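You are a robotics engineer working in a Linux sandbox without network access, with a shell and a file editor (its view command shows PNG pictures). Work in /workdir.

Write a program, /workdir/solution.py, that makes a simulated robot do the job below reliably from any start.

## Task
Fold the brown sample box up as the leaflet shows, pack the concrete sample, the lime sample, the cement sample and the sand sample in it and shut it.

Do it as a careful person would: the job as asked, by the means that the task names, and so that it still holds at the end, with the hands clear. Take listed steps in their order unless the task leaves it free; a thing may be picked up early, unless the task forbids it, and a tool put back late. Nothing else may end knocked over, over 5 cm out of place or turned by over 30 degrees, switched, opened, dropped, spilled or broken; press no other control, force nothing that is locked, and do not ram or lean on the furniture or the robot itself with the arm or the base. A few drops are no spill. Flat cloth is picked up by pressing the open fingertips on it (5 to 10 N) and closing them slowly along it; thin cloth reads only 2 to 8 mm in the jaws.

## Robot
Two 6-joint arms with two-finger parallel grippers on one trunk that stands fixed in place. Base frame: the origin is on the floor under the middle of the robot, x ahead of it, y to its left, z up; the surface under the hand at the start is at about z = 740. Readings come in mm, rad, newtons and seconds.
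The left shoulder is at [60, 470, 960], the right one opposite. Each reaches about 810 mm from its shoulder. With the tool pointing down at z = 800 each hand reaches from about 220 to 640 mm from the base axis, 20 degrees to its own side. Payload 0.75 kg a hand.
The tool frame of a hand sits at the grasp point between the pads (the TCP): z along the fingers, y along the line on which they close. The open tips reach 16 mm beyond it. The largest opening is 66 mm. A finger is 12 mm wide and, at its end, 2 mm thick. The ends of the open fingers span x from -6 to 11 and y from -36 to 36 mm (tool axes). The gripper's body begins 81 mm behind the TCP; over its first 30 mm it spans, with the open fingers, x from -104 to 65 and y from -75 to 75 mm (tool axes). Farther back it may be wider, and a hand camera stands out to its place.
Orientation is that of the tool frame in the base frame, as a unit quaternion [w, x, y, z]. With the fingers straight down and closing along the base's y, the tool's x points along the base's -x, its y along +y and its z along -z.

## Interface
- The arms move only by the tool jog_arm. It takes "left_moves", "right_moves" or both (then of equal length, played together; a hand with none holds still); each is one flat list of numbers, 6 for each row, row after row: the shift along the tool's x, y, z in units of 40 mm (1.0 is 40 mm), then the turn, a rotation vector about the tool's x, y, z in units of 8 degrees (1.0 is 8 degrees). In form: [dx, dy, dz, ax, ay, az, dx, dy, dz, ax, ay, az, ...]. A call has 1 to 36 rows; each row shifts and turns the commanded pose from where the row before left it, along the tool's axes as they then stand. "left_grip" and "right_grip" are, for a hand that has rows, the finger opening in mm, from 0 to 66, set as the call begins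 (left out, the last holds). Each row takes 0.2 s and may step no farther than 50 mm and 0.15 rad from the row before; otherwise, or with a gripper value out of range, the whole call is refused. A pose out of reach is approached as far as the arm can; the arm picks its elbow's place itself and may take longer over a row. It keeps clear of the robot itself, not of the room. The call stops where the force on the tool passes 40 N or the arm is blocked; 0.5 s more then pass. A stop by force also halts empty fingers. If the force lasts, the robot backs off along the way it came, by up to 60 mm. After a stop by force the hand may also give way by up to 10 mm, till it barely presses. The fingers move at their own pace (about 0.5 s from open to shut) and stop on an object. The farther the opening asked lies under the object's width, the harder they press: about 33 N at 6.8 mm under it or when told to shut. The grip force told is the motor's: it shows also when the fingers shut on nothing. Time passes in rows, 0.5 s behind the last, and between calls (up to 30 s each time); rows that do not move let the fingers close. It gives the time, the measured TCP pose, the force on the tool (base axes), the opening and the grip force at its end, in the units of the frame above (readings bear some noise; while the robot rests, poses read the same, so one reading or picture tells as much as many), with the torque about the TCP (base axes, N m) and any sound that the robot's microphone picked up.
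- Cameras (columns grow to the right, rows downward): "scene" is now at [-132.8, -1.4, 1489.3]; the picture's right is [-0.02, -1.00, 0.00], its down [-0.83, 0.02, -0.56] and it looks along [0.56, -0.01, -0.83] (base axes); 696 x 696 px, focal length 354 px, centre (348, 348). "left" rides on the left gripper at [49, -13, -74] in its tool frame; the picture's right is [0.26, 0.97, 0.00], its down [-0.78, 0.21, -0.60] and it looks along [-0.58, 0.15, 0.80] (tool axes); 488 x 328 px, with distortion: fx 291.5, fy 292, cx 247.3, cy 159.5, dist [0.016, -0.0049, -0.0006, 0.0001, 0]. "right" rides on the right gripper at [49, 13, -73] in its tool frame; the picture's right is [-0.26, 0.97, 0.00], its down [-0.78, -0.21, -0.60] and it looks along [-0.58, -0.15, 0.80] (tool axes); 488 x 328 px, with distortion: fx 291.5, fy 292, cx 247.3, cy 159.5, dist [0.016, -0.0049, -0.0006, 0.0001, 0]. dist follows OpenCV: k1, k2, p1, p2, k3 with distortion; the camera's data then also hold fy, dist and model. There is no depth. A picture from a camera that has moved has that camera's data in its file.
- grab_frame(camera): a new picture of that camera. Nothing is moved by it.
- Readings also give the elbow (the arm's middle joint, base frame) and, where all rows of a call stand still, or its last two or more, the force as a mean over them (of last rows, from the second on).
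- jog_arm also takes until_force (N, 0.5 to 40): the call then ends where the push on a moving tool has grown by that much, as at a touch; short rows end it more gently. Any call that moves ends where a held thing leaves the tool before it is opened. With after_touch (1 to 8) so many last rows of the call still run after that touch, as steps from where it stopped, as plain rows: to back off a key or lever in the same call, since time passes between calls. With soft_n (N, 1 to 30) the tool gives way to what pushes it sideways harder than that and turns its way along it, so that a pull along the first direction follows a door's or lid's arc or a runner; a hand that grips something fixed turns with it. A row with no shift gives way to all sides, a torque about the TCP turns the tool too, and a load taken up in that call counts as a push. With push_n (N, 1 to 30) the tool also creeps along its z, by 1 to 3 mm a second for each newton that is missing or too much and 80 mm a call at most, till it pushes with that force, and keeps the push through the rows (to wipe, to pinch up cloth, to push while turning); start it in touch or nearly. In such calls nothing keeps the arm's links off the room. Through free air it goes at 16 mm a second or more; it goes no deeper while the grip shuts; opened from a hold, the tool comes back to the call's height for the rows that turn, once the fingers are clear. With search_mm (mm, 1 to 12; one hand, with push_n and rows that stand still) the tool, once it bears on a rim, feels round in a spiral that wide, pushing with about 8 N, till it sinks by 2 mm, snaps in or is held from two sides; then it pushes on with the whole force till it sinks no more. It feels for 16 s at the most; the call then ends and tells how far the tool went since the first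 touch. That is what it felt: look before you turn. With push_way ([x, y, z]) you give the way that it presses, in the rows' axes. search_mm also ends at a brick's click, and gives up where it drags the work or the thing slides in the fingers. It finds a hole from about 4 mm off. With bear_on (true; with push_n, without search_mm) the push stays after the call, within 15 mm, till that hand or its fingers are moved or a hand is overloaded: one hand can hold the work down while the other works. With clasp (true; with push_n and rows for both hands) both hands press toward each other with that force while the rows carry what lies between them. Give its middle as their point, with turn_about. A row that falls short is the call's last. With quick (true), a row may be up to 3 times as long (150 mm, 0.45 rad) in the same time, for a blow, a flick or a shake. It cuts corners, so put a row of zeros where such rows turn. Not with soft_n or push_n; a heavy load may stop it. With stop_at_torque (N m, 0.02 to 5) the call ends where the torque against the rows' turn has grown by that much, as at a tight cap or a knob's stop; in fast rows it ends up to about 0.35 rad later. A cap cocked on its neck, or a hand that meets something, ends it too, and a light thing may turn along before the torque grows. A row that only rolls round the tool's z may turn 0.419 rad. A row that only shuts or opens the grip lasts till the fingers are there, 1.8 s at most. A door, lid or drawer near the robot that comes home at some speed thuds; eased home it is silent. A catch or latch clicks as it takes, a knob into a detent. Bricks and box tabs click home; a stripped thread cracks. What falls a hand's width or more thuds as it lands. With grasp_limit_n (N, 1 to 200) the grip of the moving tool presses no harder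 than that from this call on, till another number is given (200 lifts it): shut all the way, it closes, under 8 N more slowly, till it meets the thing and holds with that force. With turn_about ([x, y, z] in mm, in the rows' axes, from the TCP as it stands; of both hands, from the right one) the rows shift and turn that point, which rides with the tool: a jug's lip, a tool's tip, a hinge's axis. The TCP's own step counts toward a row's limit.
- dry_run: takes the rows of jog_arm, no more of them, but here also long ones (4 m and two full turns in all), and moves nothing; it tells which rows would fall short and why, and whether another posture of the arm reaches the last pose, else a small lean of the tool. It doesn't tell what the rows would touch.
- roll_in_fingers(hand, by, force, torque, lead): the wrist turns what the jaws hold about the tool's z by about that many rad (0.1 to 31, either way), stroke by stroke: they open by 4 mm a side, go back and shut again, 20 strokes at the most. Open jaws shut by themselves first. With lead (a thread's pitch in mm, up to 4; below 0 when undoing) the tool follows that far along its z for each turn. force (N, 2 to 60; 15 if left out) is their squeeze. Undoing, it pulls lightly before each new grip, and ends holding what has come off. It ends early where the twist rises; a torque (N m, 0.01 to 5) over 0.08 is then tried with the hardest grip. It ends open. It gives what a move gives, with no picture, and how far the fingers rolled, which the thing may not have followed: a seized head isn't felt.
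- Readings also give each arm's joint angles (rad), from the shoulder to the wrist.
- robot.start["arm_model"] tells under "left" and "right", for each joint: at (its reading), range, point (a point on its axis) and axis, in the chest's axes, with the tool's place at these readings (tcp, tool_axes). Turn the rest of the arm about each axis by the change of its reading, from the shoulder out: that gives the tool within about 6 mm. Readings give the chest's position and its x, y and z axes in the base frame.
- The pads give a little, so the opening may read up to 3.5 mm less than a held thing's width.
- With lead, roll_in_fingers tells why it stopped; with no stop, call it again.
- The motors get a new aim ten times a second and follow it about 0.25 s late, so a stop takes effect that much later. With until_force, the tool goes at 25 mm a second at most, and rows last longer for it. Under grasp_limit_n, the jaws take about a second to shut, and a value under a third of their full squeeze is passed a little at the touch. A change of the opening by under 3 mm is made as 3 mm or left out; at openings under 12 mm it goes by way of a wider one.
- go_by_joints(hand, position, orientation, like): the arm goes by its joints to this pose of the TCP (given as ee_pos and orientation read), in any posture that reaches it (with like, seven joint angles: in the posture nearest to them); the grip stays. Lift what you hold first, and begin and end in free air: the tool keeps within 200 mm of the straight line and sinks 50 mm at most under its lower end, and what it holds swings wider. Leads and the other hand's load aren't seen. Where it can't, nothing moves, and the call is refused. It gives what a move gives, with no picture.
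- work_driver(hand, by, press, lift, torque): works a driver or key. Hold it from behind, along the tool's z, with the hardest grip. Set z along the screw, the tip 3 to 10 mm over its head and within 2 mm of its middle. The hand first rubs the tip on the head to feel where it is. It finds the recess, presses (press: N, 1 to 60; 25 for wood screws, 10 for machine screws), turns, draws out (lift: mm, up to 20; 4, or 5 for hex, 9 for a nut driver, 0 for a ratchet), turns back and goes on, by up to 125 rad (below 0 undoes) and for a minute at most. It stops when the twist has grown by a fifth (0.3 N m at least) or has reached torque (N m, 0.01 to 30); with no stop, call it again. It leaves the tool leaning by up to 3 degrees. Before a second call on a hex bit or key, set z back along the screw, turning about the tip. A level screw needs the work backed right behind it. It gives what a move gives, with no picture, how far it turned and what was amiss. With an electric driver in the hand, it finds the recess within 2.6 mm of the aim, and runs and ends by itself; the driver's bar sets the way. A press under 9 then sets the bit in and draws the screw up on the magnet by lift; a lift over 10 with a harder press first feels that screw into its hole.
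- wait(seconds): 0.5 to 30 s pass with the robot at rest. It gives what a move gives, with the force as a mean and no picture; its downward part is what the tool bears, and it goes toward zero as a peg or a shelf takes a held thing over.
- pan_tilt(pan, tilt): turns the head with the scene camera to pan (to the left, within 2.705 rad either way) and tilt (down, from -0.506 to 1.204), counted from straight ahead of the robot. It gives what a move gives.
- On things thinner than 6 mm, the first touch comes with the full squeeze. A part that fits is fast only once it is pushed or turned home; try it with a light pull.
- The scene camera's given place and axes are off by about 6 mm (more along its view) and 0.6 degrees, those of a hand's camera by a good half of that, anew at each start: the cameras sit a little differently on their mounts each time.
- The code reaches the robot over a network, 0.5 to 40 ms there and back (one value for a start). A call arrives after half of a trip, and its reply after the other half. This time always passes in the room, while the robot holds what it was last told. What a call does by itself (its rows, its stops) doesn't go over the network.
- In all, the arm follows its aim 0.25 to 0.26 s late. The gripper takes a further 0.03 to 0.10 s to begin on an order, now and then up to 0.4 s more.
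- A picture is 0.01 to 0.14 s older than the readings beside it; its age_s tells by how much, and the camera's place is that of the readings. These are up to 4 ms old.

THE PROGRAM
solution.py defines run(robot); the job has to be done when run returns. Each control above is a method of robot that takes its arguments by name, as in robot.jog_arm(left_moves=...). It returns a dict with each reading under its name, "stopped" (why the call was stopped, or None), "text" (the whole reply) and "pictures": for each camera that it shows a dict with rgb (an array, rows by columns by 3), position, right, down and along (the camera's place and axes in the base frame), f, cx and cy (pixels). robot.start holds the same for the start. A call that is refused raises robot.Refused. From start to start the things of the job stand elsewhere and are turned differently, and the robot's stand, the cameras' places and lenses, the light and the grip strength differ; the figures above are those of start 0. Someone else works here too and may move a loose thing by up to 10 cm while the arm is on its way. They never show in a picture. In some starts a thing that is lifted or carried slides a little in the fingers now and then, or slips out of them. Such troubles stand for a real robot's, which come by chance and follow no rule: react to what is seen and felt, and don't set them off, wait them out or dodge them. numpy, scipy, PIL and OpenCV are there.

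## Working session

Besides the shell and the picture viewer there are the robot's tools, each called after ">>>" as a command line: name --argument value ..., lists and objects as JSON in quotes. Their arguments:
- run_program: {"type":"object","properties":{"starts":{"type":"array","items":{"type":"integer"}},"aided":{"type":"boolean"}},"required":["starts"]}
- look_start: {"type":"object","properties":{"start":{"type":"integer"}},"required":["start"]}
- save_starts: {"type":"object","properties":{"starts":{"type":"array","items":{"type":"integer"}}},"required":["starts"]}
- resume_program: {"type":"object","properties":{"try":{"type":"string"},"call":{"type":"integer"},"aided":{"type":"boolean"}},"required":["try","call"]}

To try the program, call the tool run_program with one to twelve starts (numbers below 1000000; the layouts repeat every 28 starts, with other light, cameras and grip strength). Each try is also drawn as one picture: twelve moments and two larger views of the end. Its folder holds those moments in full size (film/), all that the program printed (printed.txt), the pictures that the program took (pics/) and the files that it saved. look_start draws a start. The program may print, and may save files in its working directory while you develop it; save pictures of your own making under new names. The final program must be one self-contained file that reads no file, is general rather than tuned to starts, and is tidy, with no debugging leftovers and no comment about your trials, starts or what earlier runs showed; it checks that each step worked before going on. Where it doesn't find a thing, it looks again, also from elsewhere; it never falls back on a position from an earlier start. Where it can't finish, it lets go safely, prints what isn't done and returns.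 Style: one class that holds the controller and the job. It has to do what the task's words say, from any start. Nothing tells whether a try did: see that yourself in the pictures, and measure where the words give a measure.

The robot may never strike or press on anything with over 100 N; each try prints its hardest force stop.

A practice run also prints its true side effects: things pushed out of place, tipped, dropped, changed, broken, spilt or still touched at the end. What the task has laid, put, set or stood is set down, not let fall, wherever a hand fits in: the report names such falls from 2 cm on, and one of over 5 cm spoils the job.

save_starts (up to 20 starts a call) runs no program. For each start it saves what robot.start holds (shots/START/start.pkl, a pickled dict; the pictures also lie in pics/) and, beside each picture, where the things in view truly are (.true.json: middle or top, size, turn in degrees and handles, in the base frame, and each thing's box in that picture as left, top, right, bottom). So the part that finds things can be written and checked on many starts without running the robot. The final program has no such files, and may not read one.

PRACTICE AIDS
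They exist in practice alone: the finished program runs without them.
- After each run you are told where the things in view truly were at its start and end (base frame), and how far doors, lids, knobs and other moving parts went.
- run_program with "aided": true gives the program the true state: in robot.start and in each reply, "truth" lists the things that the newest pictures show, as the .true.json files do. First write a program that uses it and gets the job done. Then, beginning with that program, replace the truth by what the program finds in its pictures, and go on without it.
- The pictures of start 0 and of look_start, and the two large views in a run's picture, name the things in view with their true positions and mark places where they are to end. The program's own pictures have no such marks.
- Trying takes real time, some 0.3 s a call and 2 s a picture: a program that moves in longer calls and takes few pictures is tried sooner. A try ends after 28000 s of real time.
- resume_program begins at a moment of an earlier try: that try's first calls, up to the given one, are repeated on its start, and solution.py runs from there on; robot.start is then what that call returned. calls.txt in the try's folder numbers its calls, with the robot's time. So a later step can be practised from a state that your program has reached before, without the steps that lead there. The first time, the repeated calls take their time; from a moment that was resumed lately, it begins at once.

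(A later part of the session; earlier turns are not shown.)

>>> run_program --starts '[6,9,15,16,18,19,20,22,24,25,26,27]' --aided true

```text
start 6: the program ran to its end; ended at 1194 s after 658 calls; force stops 0; side effects: none; picture: runs/076_start6/film.png
truly, at the start (base frame, mm): brown sample box middle [363.0, -75.0, 741.0], turned 172.0 degrees; concrete sample middle [312.0, -466.0, 754.0], turned 45.0 degrees; brown sample box inside top [362.0, -76.0, 743.0], turned 172.0 degrees; lime sample middle [289.0, 154.0, 756.0], turned 85.0 degrees; cement sample middle [613.0, -212.0, 756.0], turned 24.0 degrees; sand sample middle [378.0, 198.0, 756.0], turned 100.0 degrees; brown sample box inner wall middle [382.0, 67.0, 741.0], turned to 0.0 degrees (shut 90.0, open 0.0); brown sample box wall top middle [379.0, 42.0, 741.0], turned to -0.0 degrees (shut 90.0, open 0.0); brown sample box front wall middle [375.0, 18.0, 741.0], turned to -0.0 degrees (shut 90.0, open 0.0); brown sample box right front ear middle [264.0, 35.0, 741.0], turned to -0.0 degrees (shut 90.0, open 0.0); brown sample box left lid wing middle [440.0, -271.0, 741.0], turned to 0.0 degrees (shut 90.0, open 0.0); brown sample box left front ear middle [487.0, 4.0, 741.0], turned to -0.0 degrees (shut 90.0, open 0.0); brown sample box right side middle [250.0, -59.0, 741.0], turned to 0.0 degrees (shut 90.0, open 0.0); brown sample box lid flap middle [327.0, -337.0, 741.0], turned to 0.0 degrees (shut 90.0, open 0.0); brown sample box lid middle [338.0, -254.0, 741.0], turned to 0.0 degrees (shut 90.0, open 0.0); brown sample box left side middle [475.0, -90.0, 741.0], turned to 0.0 degrees (shut 90.0, open 0.0)
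truly, at the end (base frame, mm): brown sample box middle [403.0, 5.0, 741.0], turned -180.0 degrees; concrete sample middle [312.0, -466.0, 754.0], turned 45.0 degrees; brown sample box inside top [403.0, 4.0, 743.0], turned -180.0 degrees; lime sample middle [361.0, 426.0, 756.0], turned 131.0 degrees; cement sample middle [580.0, -303.0, 756.0], turned 9.0 degrees; sand sample middle [297.0, 350.0, 756.0], turned 115.0 degrees; brown sample box lid flap middle [404.0, -179.0, 886.0], turned to 59.0 degrees (shut 90.0, open 0.0); brown sample box right lid wing middle [319.0, -133.0, 831.0], turned to 97.7 degrees (shut 90.0, open 0.0); brown sample box lid middle [403.0, -143.0, 818.0], turned to 14.5 degrees (shut 90.0, open 0.0); brown sample box left lid wing middle [489.0, -132.0, 831.0], turned to 93.3 degrees (shut 90.0, open 0.0)
truly, parts that move: brown sample box inner wall turns from 90 (shut) to 0 (open) degrees: 0 at the start, 0 to 108.5 on the way, 89.9 at the end; brown sample box wall top turns from 90 (shut) to 0 (open) degrees: -0 at the start, -0 to 98.4 on the way, 89.2 at the end; brown sample box front wall turns from 90 (shut) to 0 (open) degrees: -0 at the start, -0.4 to 91.5 on the way, 89.3 at the end; brown sample box right front ear turns from 90 (shut) to 0 (open) degrees: -0 at the start, -6.7 to 149.2 on the way, 89.5 at the end; brown sample box left lid wing turns from 90 (shut) to 0 (open) degrees: 0 at the start, 0 to 165.9 on the way, 93.3 at the end; brown sample box left front ear turns from 90 (shut) to 0 (open) degrees: -0 at the start, -20.5 to 147.8 on the way, 89.5 at the end; brown sample box right side turns from 90 (shut) to 0 (open) degrees: 0 at the start, 0 to 137.6 on the way, 89.4 at the end; brown sample box lid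 flap turns from 90 (shut) to 0 (open) degrees: 0 at the start, 0 to 108.5 on the way, 59 at the end

start 9: the program ran to its end; ended at 1539 s after 865 calls; force stops 0; side effects: none; picture: runs/076_start9/film.png
truly, at the start (base frame, mm): brown sample box middle [432.0, 173.0, 741.0], turned -8.0 degrees; concrete sample middle [396.0, -290.0, 754.0], turned 147.0 degrees; brown sample box inside top [432.0, 175.0, 743.0], turned -8.0 degrees; lime sample middle [327.0, 555.0, 756.0], turned -99.0 degrees; cement sample middle [358.0, -118.0, 756.0], turned 172.0 degrees; sand sample middle [332.0, 440.0, 756.0], turned -50.0 degrees; brown sample box inner wall middle [413.0, 32.0, 741.0], turned to 0.0 degrees (shut 90.0, open 0.0); brown sample box wall top middle [416.0, 56.0, 741.0], turned to -0.0 degrees (shut 90.0, open 0.0); brown sample box lid middle [455.0, 353.0, 741.0], turned to 0.0 degrees (shut 90.0, open 0.0); brown sample box front wall middle [419.0, 81.0, 741.0], turned to -0.0 degrees (shut 90.0, open 0.0); brown sample box left front ear middle [307.0, 93.0, 741.0], turned to -0.0 degrees (shut 90.0, open 0.0); brown sample box left lid wing middle [353.0, 369.0, 741.0], turned to 0.0 degrees (shut 90.0, open 0.0); brown sample box lid flap middle [466.0, 436.0, 741.0], turned to 0.0 degrees (shut 90.0, open 0.0); brown sample box back wall middle [444.0, 265.0, 741.0], turned to -0.0 degrees (shut 90.0, open 0.0); brown sample box left back ear middle [332.0, 280.0, 741.0], turned to 0.0 degrees (shut 90.0, open 0.0); brown sample box right lid wing middle [558.0, 342.0, 741.0], turned to 0.0 degrees (shut 90.0, open 0.0)
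truly, at the end (base frame, mm): brown sample box middle [396.0, -10.0, 741.0], turned -1.0 degrees; brown sample box inside top [396.0, -9.0, 743.0], turned -1.0 degrees
truly, parts that move: brown sample box inner wall turns from 90 (shut) to 0 (open) degrees: 0 at the start, -1.5 to 108.5 on the way, 89.6 at the end; brown sample box wall top turns from 90 (shut) to 0 (open) degrees: -0 at the start, -0.1 to 97.8 on the way, 89.5 at the end; brown sample box lid turns from 90 (shut) to 0 (open) degrees: 0 at the start, -0.4 to 95.6 on the way, 94.9 at the end; brown sample box front wall turns from 90 (shut) to 0 (open) degrees: -0 at the start, -0.1 to 91 on the way, 89.3 at the end; brown sample box left front ear turns from 90 (shut) to 0 (open) degrees: -0 at the start, -20.9 to 149.2 on the way, 89.5 at the end; brown sample box left lid wing turns from 90 (shut) to 0 (open) degrees: 0 at the start, 0 to 172 on the way, 99.6 at the end; brown sample box lid flap turns from 90 (shut) to 0 (open) degrees: 0 at the start, 0 to 119.2 on the way, 84 at the end; brown sample box back wall turns from 90 (shut) to 0 (open) degrees: -0 at the start, -1.4 to 90.6 on the way, 87.3 at the end

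start 15: the program ran to its end; ended at 1427 s after 797 calls; force stops 0; side effects: none; picture: runs/076_start15/film.png
truly, at the start (base frame, mm): brown sample box middle [460.0, 58.0, 741.0], turned 16.0 degrees; concrete sample middle [336.0, -124.0, 754.0], turned -60.0 degrees; brown sample box inside top [459.0, 59.0, 743.0], turned 16.0 degrees; lime sample middle [346.0, 393.0, 756.0], turned -82.0 degrees; cement sample middle [402.0, -260.0, 756.0], turned 153.0 degrees; sand sample middle [559.0, 471.0, 756.0], turned 25.0 degrees; brown sample box lid middle [409.0, 232.0, 741.0], turned to 0.0 degrees (shut 90.0, open 0.0); brown sample box lid flap middle [385.0, 312.0, 741.0], turned to 0.0 degrees (shut 90.0, open 0.0); brown sample box right lid wing middle [507.0, 263.0, 741.0], turned to 0.0 degrees (shut 90.0, open 0.0); brown sample box left lid wing middle [309.0, 205.0, 741.0], turned to 0.0 degrees (shut 90.0, open 0.0); brown sample box back wall middle [433.0, 147.0, 741.0], turned to -0.0 degrees (shut 90.0, open 0.0); brown sample box right back ear middle [542.0, 178.0, 741.0], turned to 0.0 degrees (shut 90.0, open 0.0); brown sample box left back ear middle [325.0, 115.0, 741.0], turned to 0.0 degrees (shut 90.0, open 0.0); brown sample box left front ear middle [378.0, -65.0, 741.0], turned to -0.0 degrees (shut 90.0, open 0.0); brown sample box left side middle [351.0, 26.0, 741.0], turned to 0.0 degrees (shut 90.0, open 0.0); brown sample box right side middle [568.0, 90.0, 741.0], turned to 0.0 degrees (shut 90.0, open 0.0)
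truly, at the end (base frame, mm): brown sample box middle [400.0, -15.0, 741.0], turned 0.0 degrees
truly, parts that move: brown sample box lid turns from 90 (shut) to 0 (open) degrees: 0 at the start, -0.4 to 95.1 on the way, 95.1 at the end; brown sample box lid flap turns from 90 (shut) to 0 (open) degrees: 0 at the start, 0 to 120.1 on the way, 84.5 at the end; brown sample box right lid wing turns from 90 (shut) to 0 (open) degrees: 0 at the start, 0 to 172 on the way, 99.9 at the end; brown sample box left lid wing turns from 90 (shut) to 0 (open) degrees: 0 at the start, 0 to 172 on the way, 99.3 at the end; brown sample box back wall turns from 90 (shut) to 0 (open) degrees: -0 at the start, -1.3 to 90.6 on the way, 87.3 at the end; brown sample box right back ear turns from 90 (shut) to 0 (open) degrees: 0 at the start, -21.9 to 157.9 on the way, 89.9 at the end; brown sample box left back ear turns from 90 (shut) to 0 (open) degrees: 0 at the start, -10 to 159.5 on the way, 89 at the end; brown sample box left front ear turns from 90 (shut) to 0 (open) degrees: -0 at the start, -10 to 146.5 on the way, 89.5 at the end

start 16: the program ran to its end; ended at 1485 s after 828 calls; force stops 1, the hardest at 40 N; side effects: none; picture: runs/076_start16/film.png
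truly, at the start (base frame, mm): brown sample box middle [465.0, 46.0, 741.0], turned 173.0 degrees; concrete sample middle [361.0, -391.0, 754.0], turned -109.0 degrees; brown sample box inside top [465.0, 45.0, 743.0], turned 173.0 degrees; lime sample middle [606.0, 216.0, 756.0], turned 33.0 degrees; cement sample middle [325.0, -253.0, 756.0], turned 53.0 degrees; sand sample middle [528.0, 295.0, 756.0], turned 99.0 degrees; brown sample box right front ear middle [366.0, 155.0, 741.0], turned to -0.0 degrees (shut 90.0, open 0.0); brown sample box wall top middle [481.0, 164.0, 741.0], turned to -0.0 degrees (shut 90.0, open 0.0); brown sample box front wall middle [477.0, 139.0, 741.0], turned to -0.0 degrees (shut 90.0, open 0.0); brown sample box inner wall middle [484.0, 188.0, 741.0], turned to 0.0 degrees (shut 90.0, open 0.0); brown sample box right side middle [353.0, 61.0, 741.0], turned to 0.0 degrees (shut 90.0, open 0.0); brown sample box right lid wing middle [339.0, -123.0, 741.0], turned to 0.0 degrees (shut 90.0, open 0.0); brown sample box right back ear middle [342.0, -31.0, 741.0], turned to 0.0 degrees (shut 90.0, open 0.0); brown sample box left front ear middle [590.0, 126.0, 741.0], turned to -0.0 degrees (shut 90.0, open 0.0); brown sample box lid middle [442.0, -133.0, 741.0], turned to 0.0 degrees (shut 90.0, open 0.0); brown sample box back wall middle [453.0, -46.0, 741.0], turned to -0.0 degrees (shut 90.0, open 0.0)
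truly, at the end (base frame, mm): brown sample box inside top [396.0, 14.0, 743.0], turned -180.0 degrees; sand sample middle [435.0, 43.0, 759.0], turned 23.0 degrees
truly, parts that move: brown sample box right front ear turns from 90 (shut) to 0 (open) degrees: -0 at the start, -19.4 to 150 on the way, 89.5 at the end; brown sample box wall top turns from 90 (shut) to 0 (open) degrees: -0 at the start, -0 to 98.4 on the way, 91.4 at the end; brown sample box front wall turns from 90 (shut) to 0 (open) degrees: -0 at the start, -0.5 to 91 on the way, 89.3 at the end; brown sample box inner wall turns from 90 (shut) to 0 (open) degrees: 0 at the start, 0 to 108.4 on the way, 87.6 at the end; brown sample box right side turns from 90 (shut) to 0 (open) degrees: 0 at the start, 0 to 142.8 on the way, 89.6 at the end; brown sample box right lid wing turns from 90 (shut) to 0 (open) degrees: 0 at the start, 0 to 172 on the way, 99.3 at the end; brown sample box right back ear turns from 90 (shut) to 0 (open) degrees: 0 at the start, -19.3 to 158.2 on the way, 89.4 at the end; brown sample box left front ear turns from 90 (shut) to 0 (open) degrees: -0 at the start, -23.8 to 153.1 on the way, 89.5 at the end

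start 18: the program ran to its end; ended at 800 s after 408 calls; force stops 0; side effects: parcel front is still touched; parcel roll is still touched; parcel inner is still touched; picture: runs/076_start18/film.png
truly, at the start (base frame, mm): brown sample box middle [486.0, -92.0, 741.0], turned 140.0 degrees; concrete sample middle [667.0, -407.0, 754.0], turned 75.0 degrees; brown sample box inside top [485.0, -94.0, 743.0], turned 140.0 degrees; lime sample middle [485.0, 342.0, 756.0], turned -167.0 degrees; cement sample middle [529.0, -417.0, 756.0], turned 71.0 degrees; sand sample middle [616.0, 256.0, 756.0], turned 174.0 degrees; brown sample box left lid wing middle [445.0, -299.0, 741.0], turned to 0.0 degrees (shut 90.0, open 0.0); brown sample box left back ear middle [512.0, -236.0, 741.0], turned to 0.0 degrees (shut 90.0, open 0.0); brown sample box lid middle [368.0, -230.0, 741.0], turned to 0.0 degrees (shut 90.0, open 0.0); brown sample box lid flap middle [314.0, -294.0, 741.0], turned to 0.0 degrees (shut 90.0, open 0.0); brown sample box back wall middle [425.0, -163.0, 741.0], turned to -0.0 degrees (shut 90.0, open 0.0); brown sample box left side middle [572.0, -166.0, 741.0], turned to 0.0 degrees (shut 90.0, open 0.0); brown sample box right side middle [400.0, -19.0, 741.0], turned to 0.0 degrees (shut 90.0, open 0.0); brown sample box right lid wing middle [288.0, -165.0, 741.0], turned to 0.0 degrees (shut 90.0, open 0.0); brown sample box right back ear middle [340.0, -90.0, 741.0], turned to 0.0 degrees (shut 90.0, open 0.0); brown sample box right front ear middle [462.0, 53.0, 741.0], turned to -0.0 degrees (shut 90.0, open 0.0)
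truly, at the end (base frame, mm): brown sample box middle [308.0, 459.0, 916.0], turned -180.0 degrees; concrete sample middle [667.0, -407.0, 754.0], turned 75.0 degrees; brown sample box inside top [308.0, 457.0, 915.0], turned -180.0 degrees; lime sample middle [503.0, 344.0, 756.0], turned -163.0 degrees; cement sample middle [529.0, -417.0, 756.0], turned 71.0 degrees; sand sample middle [591.0, 394.0, 756.0], turned 174.0 degrees; brown sample box front wall middle [307.0, 514.0, 988.0], turned to 32.6 degrees (shut 90.0, open 0.0); brown sample box inner wall middle [307.0, 499.0, 1008.0], turned to 118.6 degrees (shut 90.0, open 0.0); brown sample box wall top middle [307.0, 518.0, 1013.0], turned to 3.6 degrees (shut 90.0, open 0.0); brown sample box left front ear middle [374.0, 493.0, 985.0], turned to 80.9 degrees (shut 90.0, open 0.0); brown sample box right front ear middle [241.0, 493.0, 983.0], turned to 80.9 degrees (shut 90.0, open 0.0); brown sample box left side middle [401.0, 444.0, 932.0], turned to 85.9 degrees (shut 90.0, open 0.0); brown sample box right side middle [215.0, 444.0, 929.0], turned to 85.9 degrees (shut 90.0, open 0.0); brown sample box left back ear middle [378.0, 396.0, 884.0], turned to 89.9 degrees (shut 90.0, open 0.0); brown sample box right back ear middle [240.0, 396.0, 882.0], turned to 92.4 degrees (shut 90.0, open 0.0); brown sample box back wall middle [310.0, 392.0, 851.0], turned to 9.7 degrees (shut 90.0, open 0.0)
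truly, parts that move: brown sample box left lid wing turns from 90 (shut) to 0 (open) degrees: 0 at the start, 0 to 0.2 on the way, 0.2 at the end; brown sample box left back ear turns from 90 (shut) to 0 (open) degrees: 0 at the start, -14.3 to 158.6 on the way, 89.9 at the end; brown sample box lid turns from 90 (shut) to 0 (open) degrees: 0 at the start, -0.4 to 5.2 on the way, 5.2 at the end; brown sample box lid flap turns from 90 (shut) to 0 (open) degrees: 0 at the start, 0 to 0.2 on the way, 0.1 at the end; brown sample box back wall turns from 90 (shut) to 0 (open) degrees: -0 at the start, -0 to 26.2 on the way, 9.7 at the end; brown sample box left side turns from 90 (shut) to 0 (open) degrees: 0 at the start, 0 to 141.2 on the way, 85.9 at the end; brown sample box right side turns from 90 (shut) to 0 (open) degrees: 0 at the start, 0 to 139.9 on the way, 85.9 at the end; brown sample box right lid wing turns from 90 (shut) to 0 (open) degrees: 0 at the start, 0 to 0.6 on the way, 0.4 at the end

start 19: the program ran to its end; ended at 1344 s after 741 calls; force stops 0; side effects: none; picture: runs/076_start19/film.png
truly, at the start (base frame, mm): brown sample box middle [427.0, 18.0, 741.0], turned 177.0 degrees; concrete sample middle [324.0, -356.0, 754.0], turned -125.0 degrees; brown sample box inside top [427.0, 17.0, 743.0], turned 177.0 degrees; lime sample middle [548.0, 278.0, 756.0], turned 97.0 degrees; cement sample middle [603.0, -294.0, 756.0], turned -17.0 degrees; sand sample middle [348.0, 378.0, 756.0], turned -71.0 degrees; brown sample box lid middle [418.0, -163.0, 741.0], turned to 0.0 degrees (shut 90.0, open 0.0); brown sample box right lid wing middle [315.0, -161.0, 741.0], turned to 0.0 degrees (shut 90.0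, open 0.0); brown sample box right front ear middle [318.0, 119.0, 741.0], turned to -0.0 degrees (shut 90.0, open 0.0); brown sample box lid flap middle [414.0, -246.0, 741.0], turned to 0.0 degrees (shut 90.0, open 0.0); brown sample box back wall middle [422.0, -75.0, 741.0], turned to -0.0 degrees (shut 90.0, open 0.0); brown sample box front wall middle [431.0, 112.0, 741.0], turned to -0.0 degrees (shut 90.0, open 0.0); brown sample box wall top middle [432.0, 136.0, 741.0], turned to -0.0 degrees (shut 90.0, open 0.0); brown sample box right side middle [314.0, 24.0, 741.0], turned to 0.0 degrees (shut 90.0, open 0.0); brown sample box right back ear middle [310.0, -69.0, 741.0], turned to 0.0 degrees (shut 90.0, open 0.0); brown sample box inner wall middle [434.0, 161.0, 741.0], turned to 0.0 degrees (shut 90.0, open 0.0)
truly, at the end (base frame, mm): brown sample box inside top [401.0, 10.0, 743.0], turned -179.0 degrees; sand sample middle [435.0, 38.0, 759.0], turned -116.0 degrees
truly, parts that move: brown sample box lid turns from 90 (shut) to 0 (open) degrees: 0 at the start, -0.3 to 95.6 on the way, 95.3 at the end; brown sample box right lid wing turns from 90 (shut) to 0 (open) degrees: 0 at the start, 0 to 172 on the way, 99.4 at the end; brown sample box right front ear turns from 90 (shut) to 0 (open) degrees: -0 at the start, -11.4 to 150.6 on the way, 89.5 at the end; brown sample box lid flap turns from 90 (shut) to 0 (open) degrees: 0 at the start, 0 to 113 on the way, 84 at the end; brown sample box back wall turns from 90 (shut) to 0 (open) degrees: -0 at the start, -1.2 to 90.6 on the way, 87.3 at the end; brown sample box front wall turns from 90 (shut) to 0 (open) degrees: -0 at the start, -0.4 to 91 on the way, 89.3 at the end; brown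 sample box wall top turns from 90 (shut) to 0 (open) degrees: -0 at the start, -0 to 98.7 on the way, 91.3 at the end; brown sample box right side turns from 90 (shut) to 0 (open) degrees: 0 at the start, 0 to 139.8 on the way, 90.2 at the end

start 20: the program ran to its end; ended at 1392 s after 755 calls; force stops 0; side effects: none; picture: runs/076_start20/film.png
truly, at the start (base frame, mm): brown sample box middle [385.0, 217.0, 741.0], turned 180.0 degrees; concrete sample middle [514.0, -182.0, 754.0], turned 33.0 degrees; brown sample box inside top [385.0, 215.0, 743.0], turned 180.0 degrees; lime sample middle [347.0, 489.0, 756.0], turned 49.0 degrees; cement sample middle [312.0, -201.0, 756.0], turned 2.0 degrees; sand sample middle [603.0, 438.0, 756.0], turned -104.0 degrees; brown sample box inner wall middle [385.0, 360.0, 741.0], turned to 0.0 degrees (shut 90.0, open 0.0); brown sample box wall top middle [385.0, 335.0, 741.0], turned to -0.0 degrees (shut 90.0, open 0.0); brown sample box front wall middle [385.0, 310.0, 741.0], turned to -0.0 degrees (shut 90.0, open 0.0); brown sample box right lid wing middle [282.0, 33.0, 741.0], turned to 0.0 degrees (shut 90.0, open 0.0); brown sample box right front ear middle [272.0, 313.0, 741.0], turned to -0.0 degrees (shut 90.0, open 0.0); brown sample box lid middle [385.0, 36.0, 741.0], turned to 0.0 degrees (shut 90.0, open 0.0); brown sample box lid flap middle [385.0, -48.0, 741.0], turned to 0.0 degrees (shut 90.0, open 0.0); brown sample box left front ear middle [498.0, 312.0, 741.0], turned to -0.0 degrees (shut 90.0, open 0.0); brown sample box right back ear middle [272.0, 125.0, 741.0], turned to 0.0 degrees (shut 90.0, open 0.0); brown sample box back wall middle [385.0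, 124.0, 741.0], turned to -0.0 degrees (shut 90.0, open 0.0)
truly, at the end (base frame, mm): brown sample box inside top [392.0, 6.0, 743.0], turned -180.0 degrees; sand sample middle [432.0, 31.0, 759.0], turned 166.0 degrees
truly, parts that move: brown sample box inner wall turns from 90 (shut) to 0 (open) degrees: 0 at the start, 0 to 106.9 on the way, 91.1 at the end; brown sample box wall top turns from 90 (shut) to 0 (open) degrees: -0 at the start, -0 to 93.9 on the way, 88 at the end; brown sample box front wall turns from 90 (shut) to 0 (open) degrees: -0 at the start, -0.4 to 91.7 on the way, 89.3 at the end; brown sample box right lid wing turns from 90 (shut) to 0 (open) degrees: 0 at the start, 0 to 172 on the way, 99.5 at the end; brown sample box right front ear turns from 90 (shut) to 0 (open) degrees: -0 at the start, -12.2 to 150.1 on the way, 89.5 at the end; brown sample box lid turns from 90 (shut) to 0 (open) degrees: 0 at the start, -0.4 to 95.5 on the way, 95.4 at the end; brown sample box lid flap turns from 90 (shut) to 0 (open) degrees: 0 at the start, 0 to 114.9 on the way, 84 at the end; brown sample box left front ear turns from 90 (shut) to 0 (open) degrees: -0 at the start, -4.7 to 151.7 on the way, 89.5 at the end

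start 22: the program ran to its end; ended at 1349 s after 751 calls; force stops 0; side effects: none; picture: runs/076_start22/film.png
truly, at the start (base frame, mm): brown sample box middle [446.0, 11.0, 741.0], turned -177.0 degrees; concrete sample middle [485.0, -363.0, 754.0], turned 53.0 degrees; brown sample box inside top [446.0, 9.0, 743.0], turned -177.0 degrees; lime sample middle [342.0, 417.0, 756.0], turned 142.0 degrees; cement sample middle [282.0, -216.0, 756.0], turned 132.0 degrees; sand sample middle [457.0, 371.0, 756.0], turned 5.0 degrees; brown sample box back wall middle [451.0, -82.0, 741.0], turned to -0.0 degrees (shut 90.0, open 0.0); brown sample box right back ear middle [338.0, -88.0, 741.0], turned to 0.0 degrees (shut 90.0, open 0.0); brown sample box lid middle [456.0, -170.0, 741.0], turned to 0.0 degrees (shut 90.0, open 0.0); brown sample box right lid wing middle [353.0, -179.0, 741.0], turned to 0.0 degrees (shut 90.0, open 0.0); brown sample box right side middle [333.0, 4.0, 741.0], turned to 0.0 degrees (shut 90.0, open 0.0); brown sample box lid flap middle [461.0, -254.0, 741.0], turned to 0.0 degrees (shut 90.0, open 0.0); brown sample box left back ear middle [564.0, -75.0, 741.0], turned to 0.0 degrees (shut 90.0, open 0.0); brown sample box left lid wing middle [559.0, -167.0, 741.0], turned to 0.0 degrees (shut 90.0, open 0.0); brown sample box left side middle [559.0, 17.0, 741.0], turned to 0.0 degrees (shut 90.0, open 0.0); brown sample box right front ear middle [328.0, 100.0, 741.0], turned to -0.0 degrees (shut 90.0, open 0.0)
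truly, at the end (base frame, mm): brown sample box inside top [395.0, 12.0, 743.0], turned -180.0 degrees; sand sample middle [433.0, 39.0, 759.0], turned -65.0 degrees
truly, parts that move: brown sample box back wall turns from 90 (shut) to 0 (open) degrees: -0 at the start, -0.2 to 90.7 on the way, 87.3 at the end; brown sample box right back ear turns from 90 (shut) to 0 (open) degrees: 0 at the start, -14.1 to 159.4 on the way, 90.7 at the end; brown sample box lid turns from 90 (shut) to 0 (open) degrees: 0 at the start, -0.3 to 95.4 on the way, 95.2 at the end; brown sample box right lid wing turns from 90 (shut) to 0 (open) degrees: 0 at the start, 0 to 172 on the way, 100 at the end; brown sample box right side turns from 90 (shut) to 0 (open) degrees: 0 at the start, 0 to 141.1 on the way, 90.1 at the end; brown sample box lid flap turns from 90 (shut) to 0 (open) degrees: 0 at the start, 0 to 117.8 on the way, 84.2 at the end; brown sample box left back ear turns from 90 (shut) to 0 (open) degrees: 0 at the start, -24.5 to 162.6 on the way, 92.5 at the end; brown sample box left lid wing turns from 90 (shut) to 0 (open) degrees: 0 at the start, 0 to 172 on the way, 100.3 at the end

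start 24: the program ran to its end; ended at 1403 s after 769 calls; force stops 1, the hardest at 40 N; side effects: none; picture: runs/076_start24/film.png
truly, at the start (base frame, mm): brown sample box middle [417.0, -46.0, 741.0], turned -171.0 degrees; concrete sample middle [316.0, -401.0, 754.0], turned 14.0 degrees; brown sample box inside top [417.0, -48.0, 743.0], turned -171.0 degrees; lime sample middle [371.0, 283.0, 756.0], turned 10.0 degrees; cement sample middle [496.0, -396.0, 756.0], turned 68.0 degrees; sand sample middle [476.0, 249.0, 756.0], turned -105.0 degrees; brown sample box right lid wing middle [343.0, -244.0, 741.0], turned to 0.0 degrees (shut 90.0, open 0.0); brown sample box inner wall middle [395.0, 95.0, 741.0], turned to 0.0 degrees (shut 90.0, open 0.0); brown sample box lid middle [445.0, -225.0, 741.0], turned to 0.0 degrees (shut 90.0, open 0.0); brown sample box wall top middle [399.0, 71.0, 741.0], turned to -0.0 degrees (shut 90.0, open 0.0); brown sample box right front ear middle [290.0, 31.0, 741.0], turned to -0.0 degrees (shut 90.0, open 0.0); brown sample box front wall middle [402.0, 46.0, 741.0], turned to -0.0 degrees (shut 90.0, open 0.0); brown sample box lid flap middle [458.0, -308.0, 741.0], turned to 0.0 degrees (shut 90.0, open 0.0); brown sample box back wall middle [431.0, -138.0, 741.0], turned to -0.0 degrees (shut 90.0, open 0.0); brown sample box right back ear middle [319.0, -155.0, 741.0], turned to 0.0 degrees (shut 90.0, open 0.0); brown sample box left lid wing middle [547.0, -212.0, 741.0], turned to 0.0 degrees (shut 90.0, open 0.0)
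truly, at the end (base frame, mm): sand sample middle [432.0, 42.0, 759.0], turned -158.0 degrees
truly, parts that move: brown sample box right lid wing turns from 90 (shut) to 0 (open) degrees: 0 at the start, 0 to 172 on the way, 100.1 at the end; brown sample box inner wall turns from 90 (shut) to 0 (open) degrees: 0 at the start, 0 to 108.3 on the way, 87.6 at the end; brown sample box lid turns from 90 (shut) to 0 (open) degrees: 0 at the start, -0.4 to 94.8 on the way, 94.1 at the end; brown sample box wall top turns from 90 (shut) to 0 (open) degrees: -0 at the start, -0 to 98.8 on the way, 91.5 at the end; brown sample box right front ear turns from 90 (shut) to 0 (open) degrees: -0 at the start, -19.1 to 150.7 on the way, 89.5 at the end; brown sample box front wall turns from 90 (shut) to 0 (open) degrees: -0 at the start, -0.4 to 91 on the way, 89.3 at the end; brown sample box lid flap turns from 90 (shut) to 0 (open) degrees: 0 at the start, 0 to 123.2 on the way, 88.3 at the end; brown sample box back wall turns from 90 (shut) to 0 (open) degrees: -0 at the start, -1.3 to 90.6 on the way, 87.2 at the end

start 25: the program ran to its end; ended at 1326 s after 728 calls; force stops 0; side effects: none; picture: runs/076_start25/film.png
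truly, at the start (base frame, mm): brown sample box middle [490.0, 5.0, 741.0], turned -169.0 degrees; concrete sample middle [486.0, -451.0, 754.0], turned 35.0 degrees; brown sample box inside top [490.0, 4.0, 743.0], turned -169.0 degrees; lime sample middle [392.0, 237.0, 756.0], turned -159.0 degrees; cement sample middle [633.0, -410.0, 756.0], turned -121.0 degrees; sand sample middle [627.0, 244.0, 756.0], turned -162.0 degrees; brown sample box right front ear middle [361.0, 78.0, 741.0], turned to -0.0 degrees (shut 90.0, open 0.0); brown sample box right side middle [379.0, -15.0, 741.0], turned to 0.0 degrees (shut 90.0, open 0.0); brown sample box front wall middle [473.0, 97.0, 741.0], turned to -0.0 degrees (shut 90.0, open 0.0); brown sample box wall top middle [468.0, 121.0, 741.0], turned to -0.0 degrees (shut 90.0, open 0.0); brown sample box inner wall middle [464.0, 146.0, 741.0], turned to 0.0 degrees (shut 90.0, open 0.0); brown sample box right back ear middle [396.0, -106.0, 741.0], turned to 0.0 degrees (shut 90.0, open 0.0); brown sample box right lid wing middle [422.0, -195.0, 741.0], turned to 0.0 degrees (shut 90.0, open 0.0); brown sample box back wall middle [507.0, -86.0, 741.0], turned to -0.0 degrees (shut 90.0, open 0.0); brown sample box left front ear middle [583.0, 120.0, 741.0], turned to -0.0 degrees (shut 90.0, open 0.0); brown sample box left side middle [601.0, 26.0, 741.0], turned to 0.0 degrees (shut 90.0, open 0.0)
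truly, at the end (base frame, mm): brown sample box inside top [397.0, 9.0, 743.0], turned -180.0 degrees; sand sample middle [434.0, 37.0, 759.0], turned 123.0 degrees
truly, parts that move: brown sample box right front ear turns from 90 (shut) to 0 (open) degrees: -0 at the start, -12.6 to 150.3 on the way, 89.5 at the end; brown sample box right side turns from 90 (shut) to 0 (open) degrees: 0 at the start, 0 to 140.4 on the way, 90.6 at the end; brown sample box front wall turns from 90 (shut) to 0 (open) degrees: -0 at the start, -0.3 to 91.4 on the way, 89.3 at the end; brown sample box wall top turns from 90 (shut) to 0 (open) degrees: -0 at the start, -0 to 98.8 on the way, 93.8 at the end; brown sample box inner wall turns from 90 (shut) to 0 (open) degrees: 0 at the start, 0 to 100.2 on the way, 85.3 at the end; brown sample box right back ear turns from 90 (shut) to 0 (open) degrees: 0 at the start, -12.6 to 158.8 on the way, 86 at the end; brown sample box right lid wing turns from 90 (shut) to 0 (open) degrees: 0 at the start, 0 to 172 on the way, 99.4 at the end; brown sample box back wall turns from 90 (shut) to 0 (open) degrees: -0 at the start, -0.5 to 90.6 on the way, 87.3 at the end

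start 26: the program ran to its end; ended at 955 s after 521 calls; force stops 0; side effects: none; picture: runs/076_start26/film.png
truly, at the start (base frame, mm): brown sample box middle [436.0, -29.0, 741.0], turned 34.0 degrees; concrete sample middle [516.0, -322.0, 754.0], turned 123.0 degrees; brown sample box inside top [435.0, -28.0, 743.0], turned 34.0 degrees; lime sample middle [426.0, 484.0, 756.0], turned -89.0 degrees; cement sample middle [317.0, -249.0, 756.0], turned 111.0 degrees; sand sample middle [515.0, 359.0, 756.0], turned 87.0 degrees; brown sample box left side middle [342.0, -93.0, 741.0], turned to 0.0 degrees (shut 90.0, open 0.0); brown sample box right lid wing middle [419.0, 181.0, 741.0], turned to 0.0 degrees (shut 90.0, open 0.0); brown sample box left front ear middle [396.0, -172.0, 741.0], turned to -0.0 degrees (shut 90.0, open 0.0); brown sample box left back ear middle [291.0, -16.0, 741.0], turned to 0.0 degrees (shut 90.0, open 0.0); brown sample box lid flap middle [288.0, 190.0, 741.0], turned to 0.0 degrees (shut 90.0, open 0.0); brown sample box lid middle [335.0, 121.0, 741.0], turned to -0.0 degrees (shut 90.0, open 0.0); brown sample box front wall middle [488.0, -107.0, 741.0], turned to -0.0 degrees (shut 90.0, open 0.0); brown sample box back wall middle [384.0, 48.0, 741.0], turned to -0.0 degrees (shut 90.0, open 0.0); brown sample box right back ear middle [478.0, 110.0, 741.0], turned to 0.0 degrees (shut 90.0, open 0.0); brown sample box wall top middle [502.0, -127.0, 741.0], turned to -0.0 degrees (shut 90.0, open 0.0)
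truly, at the end (base frame, mm): brown sample box middle [406.0, -66.0, 742.0], turned -1.0 degrees; concrete sample middle [525.0, -280.0, 760.0], turned 116.0 degrees; brown sample box inside top [406.0, -64.0, 743.0], turned -1.0 degrees; lime sample middle [426.0, 484.0, 756.0], turned -89.0 degrees; cement sample middle [318.0, -423.0, 756.0], turned 77.0 degrees; sand sample middle [515.0, 359.0, 756.0], turned 87.0 degrees; brown sample box lid flap middle [411.0, 199.0, 742.0], turned to 0.2 degrees (shut 90.0, open 0.0); brown sample box wall top middle [405.0, -134.0, 784.0], turned to 93.3 degrees (shut 90.0, open 0.0); brown sample box inner wall middle [405.0, -130.0, 763.0], turned to 85.7 degrees (shut 90.0, open 0.0); brown sample box left lid wing middle [326.0, 120.0, 757.0], turned to 99.9 degrees (shut 90.0, open 0.0)
truly, parts that move: brown sample box left side turns from 90 (shut) to 0 (open) degrees: 0 at the start, 0 to 144.3 on the way, 89.8 at the end; brown sample box right lid wing turns from 90 (shut) to 0 (open) degrees: 0 at the start, 0 to 0.4 on the way, 0.4 at the end; brown sample box left front ear turns from 90 (shut) to 0 (open) degrees: -0 at the start, -23.5 to 150 on the way, 89.5 at the end; brown sample box left back ear turns from 90 (shut) to 0 (open) degrees: 0 at the start, -23.4 to 157.8 on the way, 89.4 at the end; brown sample box lid flap turns from 90 (shut) to 0 (open) degrees: 0 at the start, 0 to 0.2 on the way, 0.2 at the end; brown sample box lid turns from 90 (shut) to 0 (open) degrees: -0 at the start, -0.3 to 0.3 on the way, 0 at the end; brown sample box front wall turns from 90 (shut) to 0 (open) degrees: -0 at the start, -0.4 to 91 on the way, 89.3 at the end; brown sample box back wall turns from 90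 (shut) to 0 (open) degrees: -0 at the start, -1 to 1.1 on the way, -0 at the end

start 27: the program ran to its end; ended at 1410 s after 796 calls; force stops 0; side effects: none; picture: runs/076_start27/film.png
truly, at the start (base frame, mm): brown sample box middle [454.0, -43.0, 741.0], turned 164.0 degrees; concrete sample middle [330.0, -378.0, 754.0], turned -119.0 degrees; brown sample box inside top [453.0, -44.0, 743.0], turned 164.0 degrees; lime sample middle [494.0, 184.0, 756.0], turned -157.0 degrees; cement sample middle [511.0, -378.0, 756.0], turned -72.0 degrees; sand sample middle [662.0, 270.0, 756.0], turned -120.0 degrees; brown sample box lid middle [404.0, -217.0, 741.0], turned to 0.0 degrees (shut 90.0, open 0.0); brown sample box right lid wing middle [304.0, -191.0, 741.0], turned to 0.0 degrees (shut 90.0, open 0.0); brown sample box lid flap middle [381.0, -297.0, 741.0], turned to 0.0 degrees (shut 90.0, open 0.0); brown sample box back wall middle [428.0, -132.0, 741.0], turned to -0.0 degrees (shut 90.0, open 0.0); brown sample box right back ear middle [320.0, -101.0, 741.0], turned to 0.0 degrees (shut 90.0, open 0.0); brown sample box left lid wing middle [502.0, -248.0, 741.0], turned to 0.0 degrees (shut 90.0, open 0.0); brown sample box right front ear middle [372.0, 80.0, 741.0], turned to -0.0 degrees (shut 90.0, open 0.0); brown sample box right side middle [345.0, -12.0, 741.0], turned to 0.0 degrees (shut 90.0, open 0.0); brown sample box left back ear middle [537.0, -163.0, 741.0], turned to 0.0 degrees (shut 90.0, open 0.0); brown sample box front wall middle [480.0, 47.0, 741.0], turned to -0.0 degrees (shut 90.0, open 0.0)
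truly, at the end (base frame, mm): brown sample box inside top [393.0, 7.0, 743.0], turned -178.0 degrees; sand sample middle [426.0, 39.0, 759.0], turned 167.0 degrees
truly, parts that move: brown sample box lid turns from 90 (shut) to 0 (open) degrees: 0 at the start, -0.7 to 94.6 on the way, 94.6 at the end; brown sample box right lid wing turns from 90 (shut) to 0 (open) degrees: 0 at the start, 0 to 172 on the way, 98.2 at the end; brown sample box lid flap turns from 90 (shut) to 0 (open) degrees: 0 at the start, 0 to 124.1 on the way, 85 at the end; brown sample box back wall turns from 90 (shut) to 0 (open) degrees: -0 at the start, -1.7 to 90.6 on the way, 87.3 at the end; brown sample box right back ear turns from 90 (shut) to 0 (open) degrees: 0 at the start, -9.6 to 158.1 on the way, 90.3 at the end; brown sample box left lid wing turns from 90 (shut) to 0 (open) degrees: 0 at the start, 0 to 169.1 on the way, 97.4 at the end; brown sample box right front ear turns from 90 (shut) to 0 (open) degrees: -0 at the start, -9.6 to 146.3 on the way, 89.5 at the end; brown sample box right side turns from 90 (shut) to 0 (open) degrees: 0 at the start, 0 to 138.9 on the way, 91.2 at the end
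```

```bash
cd /workdir; cat tr.sh; ./tr.sh 076 | cut -c1-220
```

```text
#!/bin/bash
# tr.sh RUN: troubles per start
cd /workdir; for d in runs/$1_start*; do echo "## $d: $(grep '=== stage' $d/log.txt | tail -1)"; awk '/=== stage/{s=$3} /TROUBLE/{print s": "$0}' $d/log.txt | sed "s/TROUBLE //; s/RuntimeError//; s/ (the readings.*//; s/; the commanded.*//; s/ < /</g" | cut -c1-170; done
## runs/076_start15: === stage 12 after call 797
## runs/076_start16: === stage 12 after call 828
5: swing_edge<raise_panel<fold_front ('stopped in row 5 (left hand): the force on the tool passed its limit at 40 N
## runs/076_start18: === stage 5 after call 314
5: locate_box<click_front<fold_front ('the box is not where it can be made out')
## runs/076_start19: === stage 12 after call 741
## runs/076_start20: === stage 12 after call 755
## runs/076_start22: === stage 12 after call 751
## runs/076_start24: === stage 12 after call 769
5: swing_edge<raise_panel<fold_front ('stopped in row 4 (left hand): the force on the tool passed its limit at 40 N
## runs/076_start25: === stage 12 after call 728
## runs/076_start26: === stage 7 after call 480
7: carry<set_aside<clear_space<bring_box<fold_wing ('the concrete sample is not in the fingers')
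7: carry<set_aside<clear_space<bring_box<fold_wing ('the concrete sample is not in the fingers')
7: way_between<route<travel<search_sample<see_samples<clear_space<bring_box<fol ('the left hand cannot reach [311. 196. 926.]')
## runs/076_start27: === stage 12 after call 796
## runs/076_start6: === stage 10 after call 614
10: carry<pack ('the concrete sample is no longer where it was')
10: carry<pack ('the concrete sample is no longer where it was')
10: carry<pack ('the concrete sample is no longer where it was')
## runs/076_start9: === stage 12 after call 865
```

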